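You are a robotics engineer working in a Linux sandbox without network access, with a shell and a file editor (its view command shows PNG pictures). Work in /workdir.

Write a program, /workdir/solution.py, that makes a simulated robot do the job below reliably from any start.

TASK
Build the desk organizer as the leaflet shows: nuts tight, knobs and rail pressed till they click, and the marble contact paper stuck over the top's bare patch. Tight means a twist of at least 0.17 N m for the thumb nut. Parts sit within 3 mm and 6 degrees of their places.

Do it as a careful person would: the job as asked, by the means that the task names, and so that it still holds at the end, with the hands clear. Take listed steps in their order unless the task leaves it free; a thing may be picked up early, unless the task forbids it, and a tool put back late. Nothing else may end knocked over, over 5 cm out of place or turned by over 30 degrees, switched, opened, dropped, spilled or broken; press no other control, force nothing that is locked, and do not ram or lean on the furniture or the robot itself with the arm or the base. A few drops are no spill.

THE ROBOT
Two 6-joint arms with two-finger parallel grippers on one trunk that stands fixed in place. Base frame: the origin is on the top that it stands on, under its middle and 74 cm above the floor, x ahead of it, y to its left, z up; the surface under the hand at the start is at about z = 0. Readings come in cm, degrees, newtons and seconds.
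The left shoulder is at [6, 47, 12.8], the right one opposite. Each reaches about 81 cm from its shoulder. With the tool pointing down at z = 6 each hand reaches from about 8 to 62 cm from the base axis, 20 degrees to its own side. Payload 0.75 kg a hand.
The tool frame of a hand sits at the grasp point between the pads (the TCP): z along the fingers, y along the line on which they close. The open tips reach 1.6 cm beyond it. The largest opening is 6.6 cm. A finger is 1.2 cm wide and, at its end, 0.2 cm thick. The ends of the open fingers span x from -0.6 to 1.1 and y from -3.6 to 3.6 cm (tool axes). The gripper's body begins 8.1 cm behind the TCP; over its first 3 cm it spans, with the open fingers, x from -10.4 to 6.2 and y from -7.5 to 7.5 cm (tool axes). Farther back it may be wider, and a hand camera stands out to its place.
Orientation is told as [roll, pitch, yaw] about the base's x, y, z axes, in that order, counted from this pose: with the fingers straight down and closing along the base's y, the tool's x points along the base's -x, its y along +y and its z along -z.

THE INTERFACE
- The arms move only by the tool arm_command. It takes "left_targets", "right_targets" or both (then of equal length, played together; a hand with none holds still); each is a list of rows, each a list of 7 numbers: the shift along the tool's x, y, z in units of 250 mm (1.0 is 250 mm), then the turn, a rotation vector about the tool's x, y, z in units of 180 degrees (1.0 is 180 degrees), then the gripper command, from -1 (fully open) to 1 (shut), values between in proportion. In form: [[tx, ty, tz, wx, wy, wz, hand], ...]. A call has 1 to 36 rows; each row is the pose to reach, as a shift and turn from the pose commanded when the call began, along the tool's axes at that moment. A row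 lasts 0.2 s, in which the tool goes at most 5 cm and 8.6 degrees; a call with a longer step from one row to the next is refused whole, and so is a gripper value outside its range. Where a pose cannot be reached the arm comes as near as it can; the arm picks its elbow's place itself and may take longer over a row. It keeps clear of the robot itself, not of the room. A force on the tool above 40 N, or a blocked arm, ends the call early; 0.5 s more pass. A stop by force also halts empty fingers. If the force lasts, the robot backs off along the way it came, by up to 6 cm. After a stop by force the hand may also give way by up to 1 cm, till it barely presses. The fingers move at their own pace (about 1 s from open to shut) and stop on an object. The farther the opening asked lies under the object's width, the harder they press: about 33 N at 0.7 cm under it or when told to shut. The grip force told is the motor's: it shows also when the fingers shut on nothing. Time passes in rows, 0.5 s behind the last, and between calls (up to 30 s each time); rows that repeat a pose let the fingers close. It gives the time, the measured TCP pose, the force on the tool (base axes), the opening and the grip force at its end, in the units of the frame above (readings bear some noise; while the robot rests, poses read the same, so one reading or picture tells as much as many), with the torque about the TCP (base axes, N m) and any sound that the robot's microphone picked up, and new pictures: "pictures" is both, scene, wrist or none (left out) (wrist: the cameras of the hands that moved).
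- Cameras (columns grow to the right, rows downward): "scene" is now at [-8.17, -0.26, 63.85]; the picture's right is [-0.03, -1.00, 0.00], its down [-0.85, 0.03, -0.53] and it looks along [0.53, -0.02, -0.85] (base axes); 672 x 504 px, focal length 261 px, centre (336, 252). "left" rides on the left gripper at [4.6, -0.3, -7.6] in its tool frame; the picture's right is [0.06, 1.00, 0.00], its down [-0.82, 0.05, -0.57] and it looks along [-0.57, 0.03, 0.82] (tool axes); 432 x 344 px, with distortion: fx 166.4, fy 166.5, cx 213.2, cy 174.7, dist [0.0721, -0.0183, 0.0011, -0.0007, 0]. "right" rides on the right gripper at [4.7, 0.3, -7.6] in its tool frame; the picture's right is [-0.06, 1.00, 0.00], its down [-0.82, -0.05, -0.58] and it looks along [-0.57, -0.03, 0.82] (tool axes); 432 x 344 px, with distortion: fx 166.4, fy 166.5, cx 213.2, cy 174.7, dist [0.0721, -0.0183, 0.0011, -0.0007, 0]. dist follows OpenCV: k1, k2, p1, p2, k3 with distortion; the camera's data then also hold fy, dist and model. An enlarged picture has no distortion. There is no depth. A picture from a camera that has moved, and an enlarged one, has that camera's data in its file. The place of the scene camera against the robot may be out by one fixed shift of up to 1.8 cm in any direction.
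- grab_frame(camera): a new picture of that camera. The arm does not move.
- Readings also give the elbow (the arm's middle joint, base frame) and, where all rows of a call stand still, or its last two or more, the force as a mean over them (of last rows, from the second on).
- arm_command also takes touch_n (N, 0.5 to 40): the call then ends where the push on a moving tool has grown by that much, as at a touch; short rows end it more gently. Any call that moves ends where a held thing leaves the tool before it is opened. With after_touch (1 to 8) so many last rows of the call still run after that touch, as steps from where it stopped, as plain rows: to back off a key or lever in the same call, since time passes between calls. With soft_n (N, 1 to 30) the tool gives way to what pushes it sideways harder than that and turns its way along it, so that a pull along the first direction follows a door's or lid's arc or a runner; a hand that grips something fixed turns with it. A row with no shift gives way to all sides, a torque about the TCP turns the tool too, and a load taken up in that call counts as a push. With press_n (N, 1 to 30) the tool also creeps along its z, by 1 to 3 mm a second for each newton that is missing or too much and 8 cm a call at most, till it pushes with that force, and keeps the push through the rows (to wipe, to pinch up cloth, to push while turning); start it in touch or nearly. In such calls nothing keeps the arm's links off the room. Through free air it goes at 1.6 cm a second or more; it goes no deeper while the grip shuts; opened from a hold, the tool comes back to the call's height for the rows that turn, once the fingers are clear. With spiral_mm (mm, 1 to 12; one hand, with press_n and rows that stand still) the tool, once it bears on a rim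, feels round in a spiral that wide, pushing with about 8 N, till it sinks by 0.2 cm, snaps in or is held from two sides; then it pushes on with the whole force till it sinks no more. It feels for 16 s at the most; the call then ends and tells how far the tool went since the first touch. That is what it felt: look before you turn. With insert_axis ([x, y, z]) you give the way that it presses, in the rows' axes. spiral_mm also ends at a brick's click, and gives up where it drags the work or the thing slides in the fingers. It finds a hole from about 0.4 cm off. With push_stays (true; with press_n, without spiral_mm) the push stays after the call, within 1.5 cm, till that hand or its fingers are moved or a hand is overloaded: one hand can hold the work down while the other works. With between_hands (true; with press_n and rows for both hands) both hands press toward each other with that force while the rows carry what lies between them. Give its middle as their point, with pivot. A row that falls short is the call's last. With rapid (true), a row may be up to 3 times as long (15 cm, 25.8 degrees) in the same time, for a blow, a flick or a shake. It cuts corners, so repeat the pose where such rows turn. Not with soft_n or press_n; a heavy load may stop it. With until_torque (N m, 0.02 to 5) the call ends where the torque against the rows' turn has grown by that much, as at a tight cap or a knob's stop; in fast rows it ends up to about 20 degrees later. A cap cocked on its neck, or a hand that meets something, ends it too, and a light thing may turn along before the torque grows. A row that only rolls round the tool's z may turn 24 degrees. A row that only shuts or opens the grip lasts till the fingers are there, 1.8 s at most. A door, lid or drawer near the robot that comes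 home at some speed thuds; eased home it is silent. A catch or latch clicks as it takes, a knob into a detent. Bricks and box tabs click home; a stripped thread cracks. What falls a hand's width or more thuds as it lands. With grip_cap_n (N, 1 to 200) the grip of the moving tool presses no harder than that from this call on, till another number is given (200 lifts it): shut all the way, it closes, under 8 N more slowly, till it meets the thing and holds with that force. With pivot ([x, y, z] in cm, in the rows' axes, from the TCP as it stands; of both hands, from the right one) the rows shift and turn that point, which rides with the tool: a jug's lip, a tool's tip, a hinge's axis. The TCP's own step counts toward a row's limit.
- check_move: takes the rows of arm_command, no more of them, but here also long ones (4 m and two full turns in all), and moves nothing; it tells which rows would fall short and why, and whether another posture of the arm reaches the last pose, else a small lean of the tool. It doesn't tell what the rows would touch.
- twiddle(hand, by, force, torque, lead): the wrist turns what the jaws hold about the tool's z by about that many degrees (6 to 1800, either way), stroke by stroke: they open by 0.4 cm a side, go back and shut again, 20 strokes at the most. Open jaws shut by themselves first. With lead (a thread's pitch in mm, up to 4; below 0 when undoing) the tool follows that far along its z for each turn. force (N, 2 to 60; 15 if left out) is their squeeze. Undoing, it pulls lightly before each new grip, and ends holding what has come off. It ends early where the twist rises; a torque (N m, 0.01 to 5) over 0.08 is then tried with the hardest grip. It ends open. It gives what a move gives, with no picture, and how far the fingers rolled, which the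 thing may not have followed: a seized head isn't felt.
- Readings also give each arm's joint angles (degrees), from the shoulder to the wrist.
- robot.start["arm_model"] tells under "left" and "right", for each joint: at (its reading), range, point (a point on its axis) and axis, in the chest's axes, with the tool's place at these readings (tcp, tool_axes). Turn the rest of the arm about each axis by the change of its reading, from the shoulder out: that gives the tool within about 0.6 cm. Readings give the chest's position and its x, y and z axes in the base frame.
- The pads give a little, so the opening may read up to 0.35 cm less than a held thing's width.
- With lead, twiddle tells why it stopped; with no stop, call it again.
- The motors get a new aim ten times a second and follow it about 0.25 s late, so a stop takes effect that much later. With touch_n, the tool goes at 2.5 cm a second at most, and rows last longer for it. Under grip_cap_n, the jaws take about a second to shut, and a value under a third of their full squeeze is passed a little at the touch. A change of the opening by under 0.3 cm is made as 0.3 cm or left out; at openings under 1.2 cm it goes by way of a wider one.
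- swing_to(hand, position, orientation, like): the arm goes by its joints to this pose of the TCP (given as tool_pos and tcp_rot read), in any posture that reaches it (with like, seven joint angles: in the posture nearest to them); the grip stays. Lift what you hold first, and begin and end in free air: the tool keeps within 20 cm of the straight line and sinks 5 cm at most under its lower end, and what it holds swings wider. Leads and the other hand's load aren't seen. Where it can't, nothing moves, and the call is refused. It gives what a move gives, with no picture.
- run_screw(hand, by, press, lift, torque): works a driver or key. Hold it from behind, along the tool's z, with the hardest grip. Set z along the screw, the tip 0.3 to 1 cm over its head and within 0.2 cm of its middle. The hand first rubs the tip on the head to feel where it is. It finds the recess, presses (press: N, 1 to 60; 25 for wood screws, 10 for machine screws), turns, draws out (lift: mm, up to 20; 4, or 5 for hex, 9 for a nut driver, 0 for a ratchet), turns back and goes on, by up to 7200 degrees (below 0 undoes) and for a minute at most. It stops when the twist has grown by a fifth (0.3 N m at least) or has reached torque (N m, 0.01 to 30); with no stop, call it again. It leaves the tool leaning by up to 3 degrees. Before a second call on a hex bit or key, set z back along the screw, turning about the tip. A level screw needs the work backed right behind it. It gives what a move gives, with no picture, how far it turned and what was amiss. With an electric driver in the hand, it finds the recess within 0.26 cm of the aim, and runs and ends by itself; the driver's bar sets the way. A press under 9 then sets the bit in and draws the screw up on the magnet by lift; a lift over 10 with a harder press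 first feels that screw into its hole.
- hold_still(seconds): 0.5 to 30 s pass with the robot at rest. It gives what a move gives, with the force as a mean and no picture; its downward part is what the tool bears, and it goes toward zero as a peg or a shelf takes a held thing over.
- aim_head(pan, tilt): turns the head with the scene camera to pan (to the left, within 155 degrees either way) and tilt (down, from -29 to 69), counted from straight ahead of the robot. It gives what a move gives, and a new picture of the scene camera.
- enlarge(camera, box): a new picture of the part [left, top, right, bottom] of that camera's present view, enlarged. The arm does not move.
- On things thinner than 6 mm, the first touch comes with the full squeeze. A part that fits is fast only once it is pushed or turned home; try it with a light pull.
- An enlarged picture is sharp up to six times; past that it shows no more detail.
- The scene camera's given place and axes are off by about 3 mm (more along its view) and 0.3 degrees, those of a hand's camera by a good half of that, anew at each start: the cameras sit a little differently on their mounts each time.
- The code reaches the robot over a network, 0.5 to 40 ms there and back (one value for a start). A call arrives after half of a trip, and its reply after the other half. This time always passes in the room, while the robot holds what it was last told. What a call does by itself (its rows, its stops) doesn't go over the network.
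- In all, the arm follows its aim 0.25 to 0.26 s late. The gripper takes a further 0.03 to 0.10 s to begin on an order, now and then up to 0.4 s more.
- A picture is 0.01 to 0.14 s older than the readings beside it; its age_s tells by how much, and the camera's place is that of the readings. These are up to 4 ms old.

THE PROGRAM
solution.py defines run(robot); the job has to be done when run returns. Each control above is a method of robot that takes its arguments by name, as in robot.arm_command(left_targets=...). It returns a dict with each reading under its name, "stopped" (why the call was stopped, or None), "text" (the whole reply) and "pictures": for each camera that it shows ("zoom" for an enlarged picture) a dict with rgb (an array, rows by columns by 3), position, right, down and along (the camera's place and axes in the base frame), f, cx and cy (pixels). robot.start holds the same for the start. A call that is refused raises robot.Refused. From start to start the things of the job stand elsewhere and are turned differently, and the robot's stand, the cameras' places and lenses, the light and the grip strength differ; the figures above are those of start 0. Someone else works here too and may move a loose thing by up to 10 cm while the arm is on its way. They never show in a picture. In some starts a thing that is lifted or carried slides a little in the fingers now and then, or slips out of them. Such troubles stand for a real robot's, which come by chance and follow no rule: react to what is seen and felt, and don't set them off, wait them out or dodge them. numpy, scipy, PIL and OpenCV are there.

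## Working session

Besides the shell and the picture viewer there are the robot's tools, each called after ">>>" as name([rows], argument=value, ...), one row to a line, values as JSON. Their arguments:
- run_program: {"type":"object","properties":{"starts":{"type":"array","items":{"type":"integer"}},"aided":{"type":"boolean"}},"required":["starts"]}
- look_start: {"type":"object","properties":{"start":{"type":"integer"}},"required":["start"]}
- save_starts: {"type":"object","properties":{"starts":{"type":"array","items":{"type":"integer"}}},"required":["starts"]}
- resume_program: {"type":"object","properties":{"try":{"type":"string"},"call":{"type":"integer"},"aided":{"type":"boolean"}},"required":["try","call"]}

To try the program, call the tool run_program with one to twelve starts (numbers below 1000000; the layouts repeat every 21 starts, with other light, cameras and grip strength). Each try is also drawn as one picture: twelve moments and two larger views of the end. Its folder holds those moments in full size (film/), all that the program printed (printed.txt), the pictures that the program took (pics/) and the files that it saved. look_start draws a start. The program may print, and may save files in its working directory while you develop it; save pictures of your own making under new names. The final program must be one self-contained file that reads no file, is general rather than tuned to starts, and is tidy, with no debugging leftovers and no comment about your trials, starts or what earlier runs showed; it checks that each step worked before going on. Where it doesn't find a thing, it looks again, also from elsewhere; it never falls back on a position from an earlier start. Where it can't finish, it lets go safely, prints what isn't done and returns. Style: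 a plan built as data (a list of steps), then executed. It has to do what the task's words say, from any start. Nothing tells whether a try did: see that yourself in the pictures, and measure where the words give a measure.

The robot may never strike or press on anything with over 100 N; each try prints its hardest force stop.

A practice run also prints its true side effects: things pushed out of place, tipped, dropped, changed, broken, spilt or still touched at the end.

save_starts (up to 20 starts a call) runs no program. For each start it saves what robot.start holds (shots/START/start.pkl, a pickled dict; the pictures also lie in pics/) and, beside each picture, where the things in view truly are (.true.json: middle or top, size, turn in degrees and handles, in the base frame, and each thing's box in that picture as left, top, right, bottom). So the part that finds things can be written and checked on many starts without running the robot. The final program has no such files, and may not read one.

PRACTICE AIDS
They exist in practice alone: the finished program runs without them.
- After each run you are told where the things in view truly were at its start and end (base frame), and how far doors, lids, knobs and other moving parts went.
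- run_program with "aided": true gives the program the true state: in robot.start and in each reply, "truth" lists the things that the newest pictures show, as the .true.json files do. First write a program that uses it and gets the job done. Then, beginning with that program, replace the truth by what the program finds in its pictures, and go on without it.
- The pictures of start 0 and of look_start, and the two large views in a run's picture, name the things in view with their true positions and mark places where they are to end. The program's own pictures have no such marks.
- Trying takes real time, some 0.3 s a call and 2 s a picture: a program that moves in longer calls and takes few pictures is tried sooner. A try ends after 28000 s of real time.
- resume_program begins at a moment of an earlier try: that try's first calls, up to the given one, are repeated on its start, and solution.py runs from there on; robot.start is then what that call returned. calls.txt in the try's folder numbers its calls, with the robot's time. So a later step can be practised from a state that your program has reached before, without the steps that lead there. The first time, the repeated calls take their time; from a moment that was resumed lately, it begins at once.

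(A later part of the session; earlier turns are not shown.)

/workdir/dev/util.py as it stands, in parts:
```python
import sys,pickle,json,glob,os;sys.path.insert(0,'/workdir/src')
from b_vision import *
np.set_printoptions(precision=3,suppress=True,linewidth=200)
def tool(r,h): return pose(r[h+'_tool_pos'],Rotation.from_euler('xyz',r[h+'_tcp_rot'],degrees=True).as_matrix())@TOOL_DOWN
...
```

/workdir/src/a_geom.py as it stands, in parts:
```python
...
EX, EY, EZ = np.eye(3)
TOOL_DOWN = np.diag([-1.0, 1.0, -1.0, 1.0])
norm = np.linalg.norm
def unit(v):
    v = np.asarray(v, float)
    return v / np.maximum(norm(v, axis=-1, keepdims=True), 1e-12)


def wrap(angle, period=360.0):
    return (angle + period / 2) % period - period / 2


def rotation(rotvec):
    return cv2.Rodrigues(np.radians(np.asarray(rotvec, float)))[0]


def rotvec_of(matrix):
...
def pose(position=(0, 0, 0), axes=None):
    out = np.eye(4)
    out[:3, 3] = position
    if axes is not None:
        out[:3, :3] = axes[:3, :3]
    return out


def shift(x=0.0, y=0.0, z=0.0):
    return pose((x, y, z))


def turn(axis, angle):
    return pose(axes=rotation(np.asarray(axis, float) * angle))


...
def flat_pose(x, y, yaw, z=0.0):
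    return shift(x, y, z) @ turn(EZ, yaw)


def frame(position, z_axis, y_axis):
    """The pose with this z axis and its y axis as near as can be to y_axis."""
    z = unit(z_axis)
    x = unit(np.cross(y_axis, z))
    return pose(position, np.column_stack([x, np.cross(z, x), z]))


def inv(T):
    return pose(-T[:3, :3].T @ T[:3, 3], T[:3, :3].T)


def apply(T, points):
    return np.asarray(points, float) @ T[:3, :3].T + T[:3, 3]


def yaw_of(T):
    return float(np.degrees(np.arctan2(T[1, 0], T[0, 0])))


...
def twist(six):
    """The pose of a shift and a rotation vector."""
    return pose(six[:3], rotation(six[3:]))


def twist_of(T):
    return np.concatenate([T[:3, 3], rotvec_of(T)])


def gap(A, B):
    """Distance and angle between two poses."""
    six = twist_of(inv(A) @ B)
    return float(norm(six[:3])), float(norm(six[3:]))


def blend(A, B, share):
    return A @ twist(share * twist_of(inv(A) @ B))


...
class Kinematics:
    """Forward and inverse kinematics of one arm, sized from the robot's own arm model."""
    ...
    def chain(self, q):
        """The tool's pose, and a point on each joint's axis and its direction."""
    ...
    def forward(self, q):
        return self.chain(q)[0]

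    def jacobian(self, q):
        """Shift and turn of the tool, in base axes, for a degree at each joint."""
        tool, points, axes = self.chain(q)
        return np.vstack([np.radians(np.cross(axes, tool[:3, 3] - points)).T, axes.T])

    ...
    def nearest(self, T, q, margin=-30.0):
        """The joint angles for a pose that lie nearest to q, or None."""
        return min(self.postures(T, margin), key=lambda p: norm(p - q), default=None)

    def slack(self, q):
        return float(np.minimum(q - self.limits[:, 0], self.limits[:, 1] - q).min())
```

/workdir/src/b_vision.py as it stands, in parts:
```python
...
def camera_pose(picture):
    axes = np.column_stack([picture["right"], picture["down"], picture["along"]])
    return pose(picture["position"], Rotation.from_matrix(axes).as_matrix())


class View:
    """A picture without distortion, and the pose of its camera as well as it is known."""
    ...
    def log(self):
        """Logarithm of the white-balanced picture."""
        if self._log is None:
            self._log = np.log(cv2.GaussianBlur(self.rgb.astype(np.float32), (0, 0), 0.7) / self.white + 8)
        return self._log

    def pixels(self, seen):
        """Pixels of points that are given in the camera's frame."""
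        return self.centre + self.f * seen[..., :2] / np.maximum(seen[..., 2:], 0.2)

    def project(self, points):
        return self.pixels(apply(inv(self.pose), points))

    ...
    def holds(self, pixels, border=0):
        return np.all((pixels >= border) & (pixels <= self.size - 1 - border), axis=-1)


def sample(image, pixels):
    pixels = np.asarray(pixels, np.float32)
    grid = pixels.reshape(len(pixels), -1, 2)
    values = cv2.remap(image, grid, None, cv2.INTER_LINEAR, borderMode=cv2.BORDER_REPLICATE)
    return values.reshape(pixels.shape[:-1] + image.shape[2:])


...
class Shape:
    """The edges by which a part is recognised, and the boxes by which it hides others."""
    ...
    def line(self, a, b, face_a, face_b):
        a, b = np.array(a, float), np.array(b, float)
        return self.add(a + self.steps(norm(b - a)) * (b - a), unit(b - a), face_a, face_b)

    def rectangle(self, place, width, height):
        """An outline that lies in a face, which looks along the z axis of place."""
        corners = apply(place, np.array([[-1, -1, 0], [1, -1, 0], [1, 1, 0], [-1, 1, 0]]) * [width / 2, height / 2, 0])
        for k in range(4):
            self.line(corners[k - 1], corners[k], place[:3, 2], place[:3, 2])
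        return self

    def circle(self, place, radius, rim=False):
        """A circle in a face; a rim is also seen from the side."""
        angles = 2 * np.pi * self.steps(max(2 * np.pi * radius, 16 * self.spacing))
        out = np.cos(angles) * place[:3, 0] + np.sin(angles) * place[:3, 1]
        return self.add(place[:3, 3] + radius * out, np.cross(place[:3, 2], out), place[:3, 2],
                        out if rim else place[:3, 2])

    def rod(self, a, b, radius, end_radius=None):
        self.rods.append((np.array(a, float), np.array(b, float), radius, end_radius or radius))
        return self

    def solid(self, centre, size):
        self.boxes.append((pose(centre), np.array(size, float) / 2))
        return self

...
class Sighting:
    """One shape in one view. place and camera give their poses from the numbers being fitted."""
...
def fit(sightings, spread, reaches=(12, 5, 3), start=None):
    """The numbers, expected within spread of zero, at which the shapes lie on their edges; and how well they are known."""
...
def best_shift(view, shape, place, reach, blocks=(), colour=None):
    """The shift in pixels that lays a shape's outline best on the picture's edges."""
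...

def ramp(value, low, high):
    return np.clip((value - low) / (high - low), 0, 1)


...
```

View /workdir/m.png

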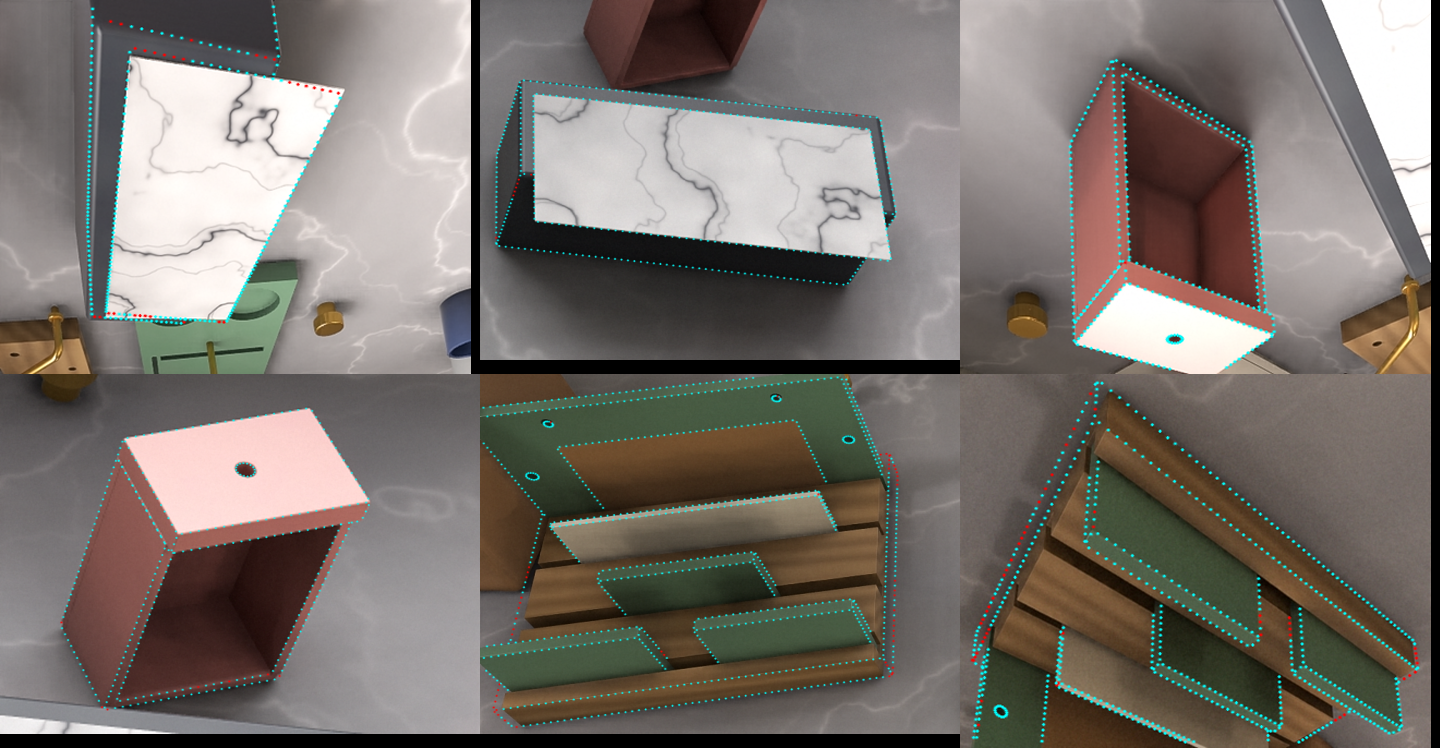

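```bash
cd /workdir; cat > dev/t.py <<'E'
from util import *
def grav(K,q):
    T,P,A=K.chain(q)
    ms=[(0.8,(P[1]+2*P[2])/3,1),(0.73,(P[2]+P[4])/2+(P[4]-P[2])*.1,2),(0.75,P[4]+T[:3,2]*9,4)]
    return np.array([sum(m*-9.81*np.cross(A[j],p-P[j])[2]/100 for m,p,k in ms if k>=j) for j in range(6)])
D=[]
for s in(12,2,13):
  L=pickle.load(open(f'runs/006_start{s}/log.pkl','rb'))
  K={h:Kinematics(L[0][3]['arm_model'][h],np.array([0,0,12.8])) for h in('left','right')}
  for i,(n,tag,k,r,_) in enumerate(L):
    if isinstance(tag,tuple):
        for h,qc in (tag[1].items() if tag[0]=='step' else [(k['hand'],tag[1])]):
            if tag[0]=='cal': r0=r;r=L[i+1][3];d=gap(tool(r0,h),tool(r,h))[0]
            else: d=np.nan
            q=K[h].nearest(tool(r,h),qc);J=K[h].jacobian(q)
            tau=np.degrees(J[:3].T)@r[h+'_contact_force']/100+J[3:].T@r[h+'_torque']
            D.append((qc-q,tau,grav(K[h],q),np.full(6,d)))
D=np.array(D);print('drift',np.nanpercentile(D[:,3,0],[50,90]))
for j in range(6):
    A=D[:,1:3,j];c=np.linalg.lstsq(A,D[:,0,j],rcond=1e-3)[0];print(j,c,np.std(D[:,0,j]-A@c).round(2),np.percentile(abs(A[:,0]),[50,90]))
E
python3 dev/t.py
```

```text
drift [0.032 0.096]
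0 [-0.227  0.   ] 0.23 [0.282 0.835]
1 [-0.237 -0.132] 0.52 [1.015 1.8  ]
2 [-0.141 -0.162] 0.29 [1.519 3.334]
3 [-0.092 -0.773] 0.18 [0.133 0.317]
4 [-0.007 -0.532] 0.22 [0.648 2.664]
5 [-2.77  0.  ] 0.23 [0.084 0.135]
```

```bash
cd /workdir; python3 - <<'E'
s=open('src/b_vision.py').read()
s=s[:s.index('def ramp(')].rstrip()+'\n'
open('src/b_vision.py','w').write(s)
E
cat > src/c_parts.py <<'E'
from b_vision import *


# ----------------------------------------------------------------------------
# The kit: colours, shapes, and where the leaflet puts each part.
# The base's x runs towards the cups, its y towards the back.
# ----------------------------------------------------------------------------

def ramp(value, low, high):
    return np.clip((value - low) / (high - low), 0, 1)


def green(log):
    return ramp(np.minimum(log[..., 1] - log[..., 0], 1.3 * (log[..., 1] - log[..., 2])), 0.04, 0.12)


DECK = 1.2
SLOT_DEPTH = 0.6
MIDDLE = -3.4
STUD_X = 10.2
STUD_TOP = 8.4
ROOF = DECK - SLOT_DEPTH + 5.6 + 0.8
RAIL_Y = 4.6
PATCH_Y = -1.0
PEG = 0.6


def make_base():
    shape = Shape(0.5).box(np.array([0, 0, DECK / 2]), [31, 12, DECK])
    for k in (-1, 0, 1):
        shape.rectangle(shift(MIDDLE + 8 * k, -0.4, DECK), 0.85, 9.45)
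    shape.rectangle(shift(MIDDLE, 4.9, DECK), 0.43, 16.85)
    for k in (-1, 1):
        shape.circle(shift(12.5, 2.9 * k, DECK), 2.25)
        x = MIDDLE + STUD_X * k
        shape.rod([x, 0, DECK + 0.3], [x, 0, STUD_TOP], 0.25).solid([x, 0, STUD_TOP / 2], [0.35, 0.35, STUD_TOP])
    return shape


def make_top():
    shape = Shape(0.5).box(np.zeros(3), [22.8, 11.6, 0.8]).rectangle(shift(0, PATCH_Y, 0.4), 15.0, 6.8)
    for k in (-1, 1):
        shape.circle(shift(STUD_X * k, 0, 0.4), 0.35).circle(shift(7 * k, RAIL_Y, 0.4), 0.3)
    return shape


def make_drawer():
    """x across, y towards the open side, z out of the front."""
    shape = Shape(0.35).box(np.array([0, 0, 4.4]), [7, 4.7, 0.9]).box(np.array([0, -0.2, -0.45]), [7, 4.3, 8.8])
    return shape.circle(shift(z=4.85), 0.31).rectangle(frame([0, 1.95, -0.25], EY, EZ), 6.2, 8.4)


def lathe(shape, profile, x=0.0):
    """Adds round pieces (bottom, top, radius) on an upright axis."""
    for low, high, radius in profile:
        shape.rod([x, 0, low], [x, 0, high], radius)
        shape.circle(shift(x, 0, high), radius, rim=True).circle(shift(x, 0, low) @ TOOL_DOWN, radius, rim=True)
        for yaw in (0, 45, 90, 135):
            shape.boxes.append((flat_pose(x, 0, yaw, (low + high) / 2),
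                                np.array([0.92 * radius, 0.38 * radius, (high - low) / 2])))
    return shape


def make_cup(height):
    return lathe(Shape(0.3), [(0, height, 2.2)]).circle(shift(z=height), 1.9)


def make_rail():
    shape = Shape(0.2).rod([-6.2, 0, 3.8], [6.2, 0, 3.8], 0.3).solid([0, 0, 3.8], [14, 0.42, 0.42])
    for x in (-7, 7):
        shape.rod([x, 0, 0.9], [x, 0, 3.1], 0.3).solid([x, 0, 2.3], [0.42, 0.42, 3])
        lathe(shape, [(0, PEG, 0.27), (PEG, 0.85, 0.55)], x)
    return shape


def make_fingers():
    shape = Shape(0.12)
    for s in (-1, 1):
        low, high = (-0.1, 3.307 * s, 1.6), (0.815, 3.307 * s, 1.6)
        shape.line(low, high, -s * EY, EZ).line(low, (-1.3, 3.63 * s, -1.5), -s * EY, np.array([-0.9, 0, 0.4]))
        shape.line((0.815, 3.507 * s, 1.6), (1.206, 4.6 * s, -0.5), EX, np.array([0, 0.8 * s, 0.6]))
    return shape


SHAPES = {
    "base": make_base(),
    "upright": Shape(0.3).box(np.zeros(3), [9.4, 0.8, 5.6]),
    "back": Shape(0.3).box(np.zeros(3), [16.8, 0.4, 5.6]),
    "top": make_top(),
    "nut": lathe(Shape(0.15), [(0, 1.0, 0.8), (1.05, 2.05, 1.22)]),
    "paper": Shape(0.4).rectangle(np.eye(4), 15.6, 7.4).solid([0, 0, -0.03], [15.6, 7.4, 0.06]),
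    "rail": make_rail(),
    "drawer": make_drawer(),
    "knob": lathe(Shape(0.12), [(0, PEG, 0.27), (PEG, 0.8, 0.62), (1.45, 2.53, 0.87)]),
    "tall cup": make_cup(9.0),
    "short cup": make_cup(4.5),
    "rack": Shape(0.6).box(np.array([0, -6.8, 1.15]), [22.8, 17.2, 2.3]),
    "stand": Shape(0.5).box(np.array([0, 0, 3.0]), [16.8, 5.6, 6.0]),
    "block": Shape(0.5).box(np.array([0, 0, 0.9]), [17.0, 7.0, 1.8]),
}
FINGERS = make_fingers()


@dataclass(eq=False)
class Part:
    """A thing on the desk. It lies at pose, or sits at seat on the base, or is held at grasp in a hand."""
    kind: str
    pose: np.ndarray
    seat: np.ndarray = None
    grasp: np.ndarray = None

    @property
    def shape(self):
        return SHAPES[self.kind]

    def corners(self, place=None):
        return apply(self.pose if place is None else place, self.shape.rows[::3, 0])
E
cat > src/d_arm.py <<'E'
from c_parts import *


# ----------------------------------------------------------------------------
# One arm: its calibration, its bulk, and moves that make up for sag and friction.
# ----------------------------------------------------------------------------

OPEN = 6.6
CORNERS = np.array(list(itertools.product((-1, 1), repeat=3)), float)
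# A finger in sections: z, x from, x to, and its inner and outer face counted from the pad.
FINGER = np.array([[1.6, -0.2, 0.85, 0.0, 0.25], [0.6, -0.6, 1.1, 0.0, 0.6], [-1.5, -1.3, 1.5, 0.2, 1.5],
                   [-4.5, -2.6, 2.5, 0.4, 2.6], [-6.5, -3.4, 2.9, 0.4, 2.9], [-8.1, -2.6, 2.4, 0.4, 2.9]])
# The rest of the hand, as boxes from corner to corner: slide, camera, camera mount and wrist.
HAND_BOXES = np.array([[[-2.8, -7.5, -11.3], [3.0, 7.5, -8.1]], [[3.0, -1.4, -9.8], [6.2, 1.4, -7.2]],
                       [[-10.4, -2.6, -15.5], [-2.8, 2.6, -10.0]], [[-3.0, -2.8, -23.0], [2.8, 2.8, -11.3]]])


class Trouble(Exception):
    """A step did not go as meant."""


def grid_points(low, high, spacing):
    """Points on the surface of a box."""
    lines = [np.linspace(a, b, int(np.ceil((b - a) / spacing)) + 1) for a, b in zip(low, high)]
    points = np.array(list(itertools.product(*lines)))
    return points[((points == low) | (points == high)).any(axis=1)]


def finger_points(opening, side, levels=FINGER[:, 0]):
    low, high, inner, outer = (np.interp(-levels, -FINGER[:, 0], FINGER[:, k]) for k in range(1, 5))
    return np.concatenate([np.column_stack([x, side * (opening / 2 + y), levels])
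                           for x in (low, (low + high) / 2, high) for y in (inner, outer)])


HAND_POINTS = np.concatenate([grid_points(low, high, 3.0) for low, high in HAND_BOXES])


def hand_points(opening):
    levels = np.array([1.6, 0.9, 0.2, -0.6, -1.5, -2.5, -3.5, -5.0, -6.5])
    return np.concatenate([finger_points(opening, -1, levels), finger_points(opening, 1, levels), HAND_POINTS])


def beam(a, b, half_width):
    """The box around a link from a to b."""
    return frame((a + b) / 2, b - a, np.cross(EZ, b - a) + 1e-6), np.array([half_width, half_width, norm(b - a) / 2])


class Arm:
    # Unknowns of the calibration: joint offsets, shift and tilt of the arm's foot, pose of its camera.
    SPREAD = np.array([1.2, 0.6, 0.5, 3.5, 2.5, 2.5, 0.25, 0.25, 0.25, 0.1, 0.1, 0.17, 0.17, 0.25, 0.17, 0.17, 0.17])
    # Degrees by which each joint trails its command: through friction, and per newton metre of weight.
    BAND = np.array([0.2, 0.55, 0.3, 0.08, 0.06, 0.27])
    GIVE = np.array([0.0, 0.16, 0.16, 0.7, 0.45, 0.0])
    REST = np.array([-20.0, -25.0, 92.0, 0.0, 110.0, 0.0])

    def __init__(self, robot, name):
        self.robot, self.name = robot, name
        start = robot.start
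        self.kin = Kinematics(start["arm_model"][name], np.array(start["chest position"]))
        self.errors = np.zeros(len(self.SPREAD))
        self.held = None
        self.heard = ""
        self.read(start)
        self.mount = inv(self.kin.forward(self.q)) @ camera_pose(start["pictures"][name])
        self.opening = OPEN
        self.forget_aim()

    # -- where it is --

    def read(self, reply):
        axes = Rotation.from_euler("xyz", reply[self.name + "_tcp_rot"], degrees=True).as_matrix()
        self.q = np.array(reply[self.name + "_joint angles"], float)[Kinematics.JOINTS]
        finer = self.kin.nearest(pose(reply[self.name + "_tool_pos"], axes) @ TOOL_DOWN, self.q)
        if finer is not None and np.abs(finer - self.q).max() < 3:
            self.q = finer
        self.width = reply[self.name + "_grip_width"]
        self.heard += " ".join(line for line in reply["text"].splitlines() if "click" in line or "thud" in line)
        self.tool = self.tool_at(self.q)
        if self.held:
            self.held.pose = self.tool @ self.held.grasp

    def foot(self, errors):
        return twist(np.append(errors[6:11], 0))

    def tool_at(self, q, errors=None):
        errors = self.errors if errors is None else errors
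        return self.foot(errors) @ self.kin.forward(q + errors[:6])

    def camera_in_hand(self, errors=None):
        return self.mount @ twist((self.errors if errors is None else errors)[11:])

    def postures(self, T, margin=5.0):
        found = [q - self.errors[:6] for q in self.kin.postures(inv(self.foot(self.errors)) @ T, margin)]
        return [q for q in found if q[2] > 22 and self.kin.slack(q) > margin / 2]

    def solve(self, T, near):
        """The joint angles for a pose close to the posture near, or None."""
        found = [q for q in self.postures(T, 1.0) if np.abs(q - near).max() < 100]
        return min(found, key=lambda q: norm(q - near), default=None)

    def follow(self, poses, q):
        """Joint angles along straight lines through the poses, or None where they cannot be reached."""
        path, last = [], self.tool_at(q)
        for T in poses:
            distance, angle = gap(last, T)
            count = int(max(distance / 2.5, angle / 8)) + 1
            for k in range(count):
                q = self.solve(blend(last, T, (k + 1) / count), q)
                if q is None:
                    return None
                path.append(q)
            last = T
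        return path

    def links(self, q):
        _, points, _ = self.kin.chain(q + self.errors[:6])
        return [beam(points[1], points[2], 4.5), beam(points[2], points[3], 3.6)]

    def boxes(self):
        """The boxes that the arm fills now."""
        reach = self.width / 2 + 2.5
        corners = [*HAND_BOXES, [[-2.6, -reach, -8.1], [2.5, reach, -1.5]],
                   [[-1, 1.3 - reach, -1.5], [1.3, reach - 1.3, 1.6]]]
        return [(self.tool @ pose(np.mean(c, axis=0)), np.ptp(c, axis=0) / 2) for c in corners] + self.links(self.q)

    # -- moving --

    def sag(self, q):
        tool, points, axes = self.kin.chain(q)
        centres = np.array([(points[1] + 2 * points[2]) / 3, 0.4 * points[2] + 0.6 * points[3],
                            points[3] + 9 * tool[:3, 2]])
        weights = np.array([7.8, 7.2, 7.4]) * (np.arange(6)[:, None] <= [1, 2, 4])
        levers = (weights[..., None] * (centres - points[:, None])).sum(axis=1) / 100
        return -self.GIVE * (axes[:, 0] * levers[:, 1] - axes[:, 1] * levers[:, 0])

    def forget_aim(self):
        """After a call that chose its own way, the last command is taken to be where the arm rests."""
        self.goal, self.side, self.bias = self.q.copy(), np.zeros(6), np.zeros(6)
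        self.aim = self.kin.forward(self.q - self.sag(self.q))
        self.aim_known = False

    def send(self, aims, **options):
        """One call with these commanded poses as its rows."""
        grip = float(np.clip(1 - 2 * self.opening / OPEN, -1, 1))
        rows = [(twist_of(inv(self.aim) @ T) / [25, 25, 25, 180, 180, 180]).tolist() + [grip] for T in aims]
        reply = self.robot.arm_command(**{self.name + "_targets": rows}, **options)
        self.aim = aims[-1]
        self.read(reply)
        if reply["stopped"] or "press_n" in options:
            self.forget_aim()
        return reply

    def play(self, path, speed=22.0, rest=0, **options):
        """Runs through a list of joint angles at speed cm/s at most."""
        aims, place = [], self.kin.forward(self.goal)
        path, lengths = np.array([self.goal, *path]), [0.0]
        for before, q in zip(path, path[1:]):
            last, place = place, self.kin.forward(q)
            distance, angle = gap(last, place)
            lengths.append(lengths[-1] + max(distance / (0.2 * speed), angle / 7.5, np.abs(q - before).max() / 10, 1e-6))
        for length in np.linspace(0, lengths[-1], int(lengths[-1]) + 2)[1:]:
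            q = np.array([np.interp(length, lengths, column) for column in path.T])
            self.side = np.clip(self.side + (q - self.goal) / 0.03, -1, 1)
            self.bias *= np.exp(-np.abs(q - self.goal).max() / 30)
            self.goal = q
            last, aim = aims[-1] if aims else self.aim, self.kin.forward(q - self.sag(q) + self.BAND * self.side + self.bias)
            distance, angle = gap(last, aim)
            count = int(max(distance / 4.9, angle / 8.5)) + 1
            aims += [blend(last, aim, (k + 1) / count) for k in range(count)]
        aims += aims[-1:] * rest
        for first in range(0, len(aims), 36):
            reply = self.send(aims[first:first + 36], **options)
            if reply["stopped"] and not options:
                raise Trouble(f"the {self.name} arm was stopped: {reply['stopped']}")
            if reply["stopped"]:
                break
        return reply

    def swing(self, q):
        aim = self.kin.forward(q - self.sag(q))
        angles = Rotation.from_matrix((aim @ TOOL_DOWN)[:3, :3]).as_euler("xyz", degrees=True)
        self.read(self.robot.swing_to(hand=self.name, position=aim[:3, 3].tolist(), orientation=angles.tolist(),
                                      like=np.insert(q, 2, 0).tolist()))
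        self.forget_aim()
        self.goal, self.aim, self.aim_known = q.copy(), aim, True

    def move(self, *poses, speed=10.0, **options):
        """Goes in straight lines through the poses."""
        path = self.follow(poses, self.goal)
        if path is None:
            raise Trouble(f"the {self.name} arm does not reach that far")
        return self.play(path, speed, **options)

    def settle(self, T, point=(0, 0, 0), within=(0.05, 0.05, 0.1), tries=4):
        """Nudges the arm till a point of the tool is where the pose T puts it, within so much along the tool's axes."""
        weights = np.zeros((6, 6))
        weights[:3, :3] = T[:3, :3].T / np.reshape(within, (3, 1))
        weights[3:, 3:] = np.eye(3) / 0.5
        for _ in range(tries):
            now = apply(self.tool, point)
            miss = weights @ np.concatenate([apply(T, point) - now, rotvec_of(T @ inv(self.tool))])
            if np.abs(miss).max() < 1:
                return
            jacobian = self.kin.jacobian(self.q + self.errors[:6])
            jacobian[:3] += np.radians(np.cross(jacobian[3:].T, now - self.tool[:3, 3])).T
            choices = []
            for moved in itertools.product((0, 1), (0, 1), (0, 1), (1,), (1,), (0, 1)):
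                effect = weights @ jacobian * moved
                step = np.linalg.solve(effect.T @ effect + 0.3 * np.eye(6), effect.T @ miss)
                doubt = (0.03 + 0.3 * self.BAND * (step * self.side < 0)) * norm(effect, axis=0)
                choices.append((norm(miss - effect @ step) ** 2 + doubt @ doubt, step))
            self.bias = np.clip(self.bias + self.goal - self.q, -1.2, 1.2)
            self.goal = self.q.copy()
            self.play([self.q + min(choices, key=lambda choice: choice[0])[1]], rest=1)

    def grip(self, opening, **options):
        self.opening = opening
        self.send([self.aim] * 2, **options)
        return self.width
E
cat > src/e_shop.py <<'E'
from d_arm import *


# ----------------------------------------------------------------------------
# The desk as the program knows it: cameras, calibration, parts, and free ways between them.
# ----------------------------------------------------------------------------

def distances(points, boxes):
    """For each box, how far the nearest of the points is outside it."""
    places, halves = np.array([b[0] for b in boxes]), np.array([b[1] for b in boxes])
    over = np.abs((points - places[:, None, :3, 3]) @ places[:, :3, :3]) - halves[:, None]
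    return (norm(np.maximum(over, 0), axis=2) + np.minimum(over.max(axis=2), 0)).min(axis=1)


def on_desk(x):
    return np.array([x[0], x[1], 0, 0, 0, x[2]])


def nudged(T, six):
    """A pose shifted and turned about its own origin, in the desk's axes."""
    return pose(T[:3, 3] + six[:3], rotation(six[3:]) @ T[:3, :3])


class Desk:
    SCENE_SPREAD = np.array([1.1, 1.1, 1.1, 0.3, 0.3, 0.3])

    def __init__(self, robot):
        self.robot = robot
        self.left, self.right = self.arms = Arm(robot, "left"), Arm(robot, "right")
        self.parts = []
        self.base = None
        self.scene = robot.start["pictures"]["scene"]
        self.scene_errors = np.zeros(6)
        self.lenses = {arm.name: robot.start["pictures"][arm.name] for arm in self.arms}
        self.whites = {name: np.ones(3) for name in ("scene", "left", "right")}

    def other(self, arm):
        return self.right if arm is self.left else self.left

    def of_kind(self, *kinds):
        return [part for part in self.parts if part.kind in kinds]

    def set_base(self, place):
        self.base.pose = place
        for part in self.parts:
            if part.seat is not None:
                part.pose = place @ part.seat

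    # -- pictures --

    def scene_pose(self, errors=None):
        return nudged(camera_pose(self.scene), self.scene_errors if errors is None else errors)

    def look(self, points, arm=None, border=1.0):
        """An enlarged picture of these points, from a hand's camera or else from the scene camera."""
        name, lens = (arm.name, self.lenses[arm.name]) if arm else ("scene", self.scene)
        camera = arm.tool @ arm.camera_in_hand() if arm else self.scene_pose()
        size = np.array(lens["rgb"].shape[1::-1], float)
        seen = apply(inv(camera), points)
        depth = np.maximum(seen[:, 2:], 2.0)
        low, high = (np.clip([lens["cx"], lens["cy"]] + lens["f"] * (seen[:, :2] + edge) / depth, 0, size)
                     for edge in (-border, border))
        low, high = low.min(axis=0), high.max(axis=0)
        half = size / 2 * max(((high - low) / size).max(), 1 / 7)
        middle = np.clip((low + high) / 2, half, size - half)
        box = np.concatenate([middle - half, middle + half]).round().astype(int).tolist()
        view = View(self.robot.enlarge(camera=name, box=box)["pictures"]["zoom"], camera, self.whites[name])
        self.mask_arms(view, arm)
        return view

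    def mask_arms(self, view, owner):
        view.masked = np.zeros(view.rgb.shape[:2], np.uint8)
        for arm in self.arms:
            levels = FINGER[:4 if arm is owner else None, 0]
            pieces = [apply(arm.tool, finger_points(arm.width, side, levels)) for side in (-1, 1)]
            if arm is not owner:
                boxes = arm.boxes()
                pieces += [apply(place, CORNERS * half) for place, half in boxes[:4] + boxes[6:]]
            for piece in pieces:
                seen = apply(inv(view.pose), piece)
                if seen[:, 2].min() > 1:
                    cv2.fillConvexPoly(view.masked, cv2.convexHull(view.pixels(seen).astype(np.int32)), 1)
        view.masked = cv2.dilate(view.masked, np.ones((7, 7), np.uint8))

    def blocks(self, *but):
        return [box for part in self.parts if part not in but for box in part.shape.blocks(part.pose)]

    # -- calibration --

    def camera_for(self, numbers, arm, q):
        if arm is None:
            return self.scene_pose(numbers[34:40])
        errors = numbers[:17] if arm is self.left else numbers[17:34]
        return arm.camera_in_hand(errors) if q is None else arm.tool_at(q, errors) @ arm.camera_in_hand(errors)

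    def adjust(self, records, base):
        """Fits the errors of both arms and all cameras to what the cameras saw of the base and the fingers."""
        spread = np.concatenate([Arm.SPREAD, Arm.SPREAD, self.SCENE_SPREAD, [3, 3, 3]])
        numbers = np.concatenate([self.left.errors, self.right.errors, self.scene_errors,
                                  (self.base.pose - base)[:2, 3], [wrap(yaw_of(self.base.pose) - yaw_of(base))]])

        def miss(record, numbers):
            arm, q, seen, weight = record
            place = np.eye(4) if arm and q is None else nudged(base, on_desk(numbers[40:]))
            return weight @ twist_of(inv(place @ seen) @ self.camera_for(numbers, arm, q))

        for round_ in range(3):
            information, pull = np.diag(spread ** -2.0), -numbers / spread ** 2
            for record in records:
                now, jacobian = miss(record, numbers), np.zeros((6, len(numbers)))
                own = {self.left: range(17), self.right: range(17, 34), None: range(34, 40)}[record[0]]
                for k in [*own, 40, 41, 42]:
                    jacobian[:, k] = (miss(record, numbers + 1e-2 * np.eye(len(numbers))[k]) - now) / 1e-2
                trust = 1 / (1 + now @ now / 12) if round_ or record is not records[-1] else 1
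                information += trust * jacobian.T @ jacobian
                pull -= trust * jacobian.T @ now
            numbers = numbers + np.linalg.solve(information, pull)
        self.left.errors, self.right.errors, self.scene_errors = numbers[:17], numbers[17:34], numbers[34:40]
        for arm in self.arms:
            arm.tool = arm.tool_at(arm.q)
        self.set_base(nudged(base, on_desk(numbers[40:])))
        return [float(norm(miss(record, numbers))) for record in records]

    def locate_camera(self, view, shape, place, spread, reach, blocks=()):
        """The camera's pose against a shape that it sees, a weight for errors in it, and the fit's support."""
        middle = apply(inv(view.pose) @ place, shape.rows[:, 0])
        middle = middle[view.holds(view.pixels(middle), -40)].mean(axis=0)
        slid = best_shift(view, shape, place, reach, blocks, green if shape is self.base.shape else None)
        swivel = np.degrees(np.cross(unit(middle / middle[2] + np.append(slid / view.f, 0)), unit(middle)))
        sighting = Sighting(view, shape, lambda x: place, lambda x: view.pose @ twist(x), list(blocks))
        x, information = fit([sighting], spread, (20, 12, 8, 5, 3, 2), np.append(np.zeros(3), swivel))
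        floor = np.diag(np.square([0.02, 0.02, 0.02, 0.06, 0.06, 0.1]))
        weight = np.linalg.cholesky(np.linalg.inv(np.linalg.inv(information + 1e-3 * np.eye(6)) + floor)).T
        return inv(place) @ view.pose @ twist(x), weight, sighting.support

    def viewpoints(self, arm):
        """Postures from which the hand's camera sees the base, as unlike each other as can be."""
        found = []
        for heading, tilt, spin, distance in itertools.product(range(0, 360, 45), (12, 32, 50), (0, 90, 180, 270), (13, 20)):
            T = turn(EZ, heading) @ turn(EY, tilt) @ turn(EZ, spin) @ TOOL_DOWN
            T = pose(apply(self.base.pose, [0, 0, DECK]), T) @ shift(-1, 0, -distance)
            found += [q for q in arm.postures(T, 12) if 25 < q[4] and abs(q[3]) < 60 and abs(q[5]) < 110
                      and T[2, 3] > 11 and self.room(arm, [q]) > 3.5]
        scale = np.array([2, 1.5, 1, 1.5, 1.2, 0.5])
        chosen = [min(found, key=lambda q: norm((q - arm.q) * scale))]
        while len(chosen) < 6:
            chosen.append(max(found, key=lambda q: min(norm((q - c) * scale) for c in chosen)))
        tour = chosen[:1]
        for _ in range(5):
            tour.append(min((c for c in chosen if not any(c is t for t in tour)), key=lambda c: np.abs(c - tour[-1]).max()))
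        return tour

    def calibrate(self):
        base, shape = self.base.pose, self.base.shape
        before = self.scene_pose()
        view = self.look(self.base.corners())
        records = [(None, None, *self.locate_camera(view, shape, base, [3] * 6, 10, self.blocks(self.base))[:2])]
        for arm in self.arms:
            for q in self.viewpoints(arm):
                self.travel(arm, q, rest=2)
                known = sum(record[0] is arm for record in records)
                if known == 0:
                    view = self.look(apply(arm.tool, FINGERS.rows[:, 0]), arm, 0.3)
                    view.pose, view.masked = arm.camera_in_hand(), None
                    records.append((arm, None, *self.locate_camera(view, FINGERS, np.eye(4), Arm.SPREAD[11:], 8)[:2]))
                view = self.look(self.base.corners(), arm, 1.5)
                seen, weight, support = self.locate_camera(view, shape, self.base.pose, [1.5] * 3 + [5] * 3,
                                                           50 if known < 4 else 20, self.blocks(self.base))
                if support > 0.7:
                    records.append((arm, arm.q, seen, weight))
                    misses = self.adjust(records, base)
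                    note('cal', arm.name, round(support, 2), np.round(misses, 1))
            self.travel(arm, Arm.REST)
        for part in self.parts:
            if part is not self.base:
                eye, ray = self.scene_pose()[:3, 3], (self.scene_pose() @ inv(before))[:3, :3] @ (part.pose - before)[:3, 3]
                part.pose = pose(eye + ray * (part.pose[2, 3] - eye[2]) / ray[2], part.pose)
        note('errors', self.left.errors, self.right.errors, self.scene_errors)

    # -- free ways --

    def fixtures(self):
        """The robot's own feet and the pole of its head."""
        feet = [(pose(arm.kin.shoulder * [1, 1, 0]), half) for arm in self.arms
                for half in (np.array([11.0, 11.0, 2.0]), np.array([7.5, 7.5, 16.0]))]
        return feet + [(shift(-10, 0, 0), np.array([2.5, 2.5, 70.0])), (shift(-8, 0, 0), np.array([7.0, 5.5, 5.0]))]

    def obstacles(self, arm, but=(), partner=True):
        """The boxes that an arm has to keep off, and the part that each belongs to."""
        found = [(box, None) for box in self.fixtures() + (self.other(arm).boxes() if partner else [])]
        for part in self.parts:
            if part not in but and part is not arm.held:
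                found += [(box, part) for box in part.shape.blocks(part.pose, 0.0)]
        return [box for box, _ in found], [owner for _, owner in found]

    def bulk(self, arm, path, opening=None, load=None):
        """Points all over the hand, its load and the forearm, along a path of joint angles."""
        local = hand_points(arm.width if opening is None else opening)
        if load is not None:
            local = np.concatenate([local, load])
        points = []
        for q in path:
            place, half = arm.links(q)[1]
            points += [apply(arm.tool_at(q), local), apply(place, FOREARM_POINTS * half)]
        return np.concatenate(points)

    def room(self, arm, path, opening=None, load=None, but=()):
        """The least distance from anything along a path of joint angles."""
        points = self.bulk(arm, path, opening, load)
        low, high = points.min(axis=0), points.max(axis=0)
        boxes = [(place, half) for place, half in self.obstacles(arm, but)[0]
                 if norm(np.clip(place[:3, 3], low, high) - place[:3, 3]) < norm(half) + 5]
        return min(low[2], 5.0, *(distances(points, boxes) if boxes else ()))

    def travel(self, arm, q, opening=None, rest=0):
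        """Takes the arm to a posture by its joints, over whatever is in between."""
        if not arm.aim_known:
            try:
                arm.swing(arm.q)
            except self.robot.Refused:
                pass
        if opening is not None:
            arm.opening = opening
        widest = max(arm.width, arm.opening)
        load = arm.held.corners(arm.held.grasp) if arm.held else None
        start = arm.goal
        count = int(max(np.abs(q - start).max() / 6, gap(arm.tool, arm.tool_at(q))[0] / 2.5)) + 1
        shares = np.linspace(0, 1, count + 1)[:, None]
        straight = start + shares * (q - start)
        ends = [min(self.room(arm, [end], widest, load), 3.0) - 0.3 for end in (start, q)]
        places = np.array([arm.tool_at(p)[:3, 3] for p in straight])
        wanted = np.minimum(2.7, np.minimum(ends[0] + 0.2 * norm(places - places[0], axis=1),
                                            ends[1] + 0.2 * norm(places - places[-1], axis=1)))
        raises = np.zeros(count + 1)
        for k in range(1, count):
            while self.room(arm, [straight[k] - raises[k] * np.eye(6)[1]], widest, load) < wanted[k]:
                raises[k] += 3
                if raises[k] > 45:
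                    raise Trouble(f"the {arm.name} arm finds no free way")
        steps = np.abs(np.arange(count + 1) - np.arange(count + 1)[:, None])
        raises = (raises - 2.5 * np.maximum(steps - 1, 0)).max(axis=1)
        arm.play([*(straight - raises[:, None] * np.eye(6)[1]), q], rest=rest)
        if np.abs(arm.q - q).max() > 6:
            note('posture missed', arm.q, q)
            arm.swing(q)


FOREARM_POINTS = np.array([[x, y, z] for x, y in ((1, 0), (-1, 0), (0, 1), (0, -1)) for z in np.linspace(-0.6, 1, 7)])


def note(*words):
    print(*(np.round(w, 2) if isinstance(w, (np.ndarray, float)) else w for w in words))
E
sed -i 's/^from b_vision import \*/from e_shop import */' dev/util.py
python3 - <<'E'
import sys;sys.path.insert(0,'/workdir/dev')
from util import *
j=json.load(open('/workdir/runs/004_start0/pics/003_scene.json'));j['rgb']=cv2.imread('/workdir/runs/004_start0/pics/003_scene.png')[...,::-1].copy()
v=View(j,camera_pose(j)@twist(np.array([0.048,-0.53,0.972,-0.298,0.983,0.065])))
X,Y=np.meshgrid(np.arange(90,-22,-.125),np.arange(85,-85,-.125),indexing='ij')
im=sample(v.rgb,v.project(np.stack([X,Y,0*X],-1)))[...,::-1].copy()
for x in range(-20,90,10):
  for y in range(-80,81,10):
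    cv2.circle(im,(int((85-y)*8),int((90-x)*8)),2,(0,0,255) if x%50==0 or y%50==0 else (255,255,0),-1)
cv2.imwrite('/workdir/m.png',im)
E
```

```text
(no output)
```

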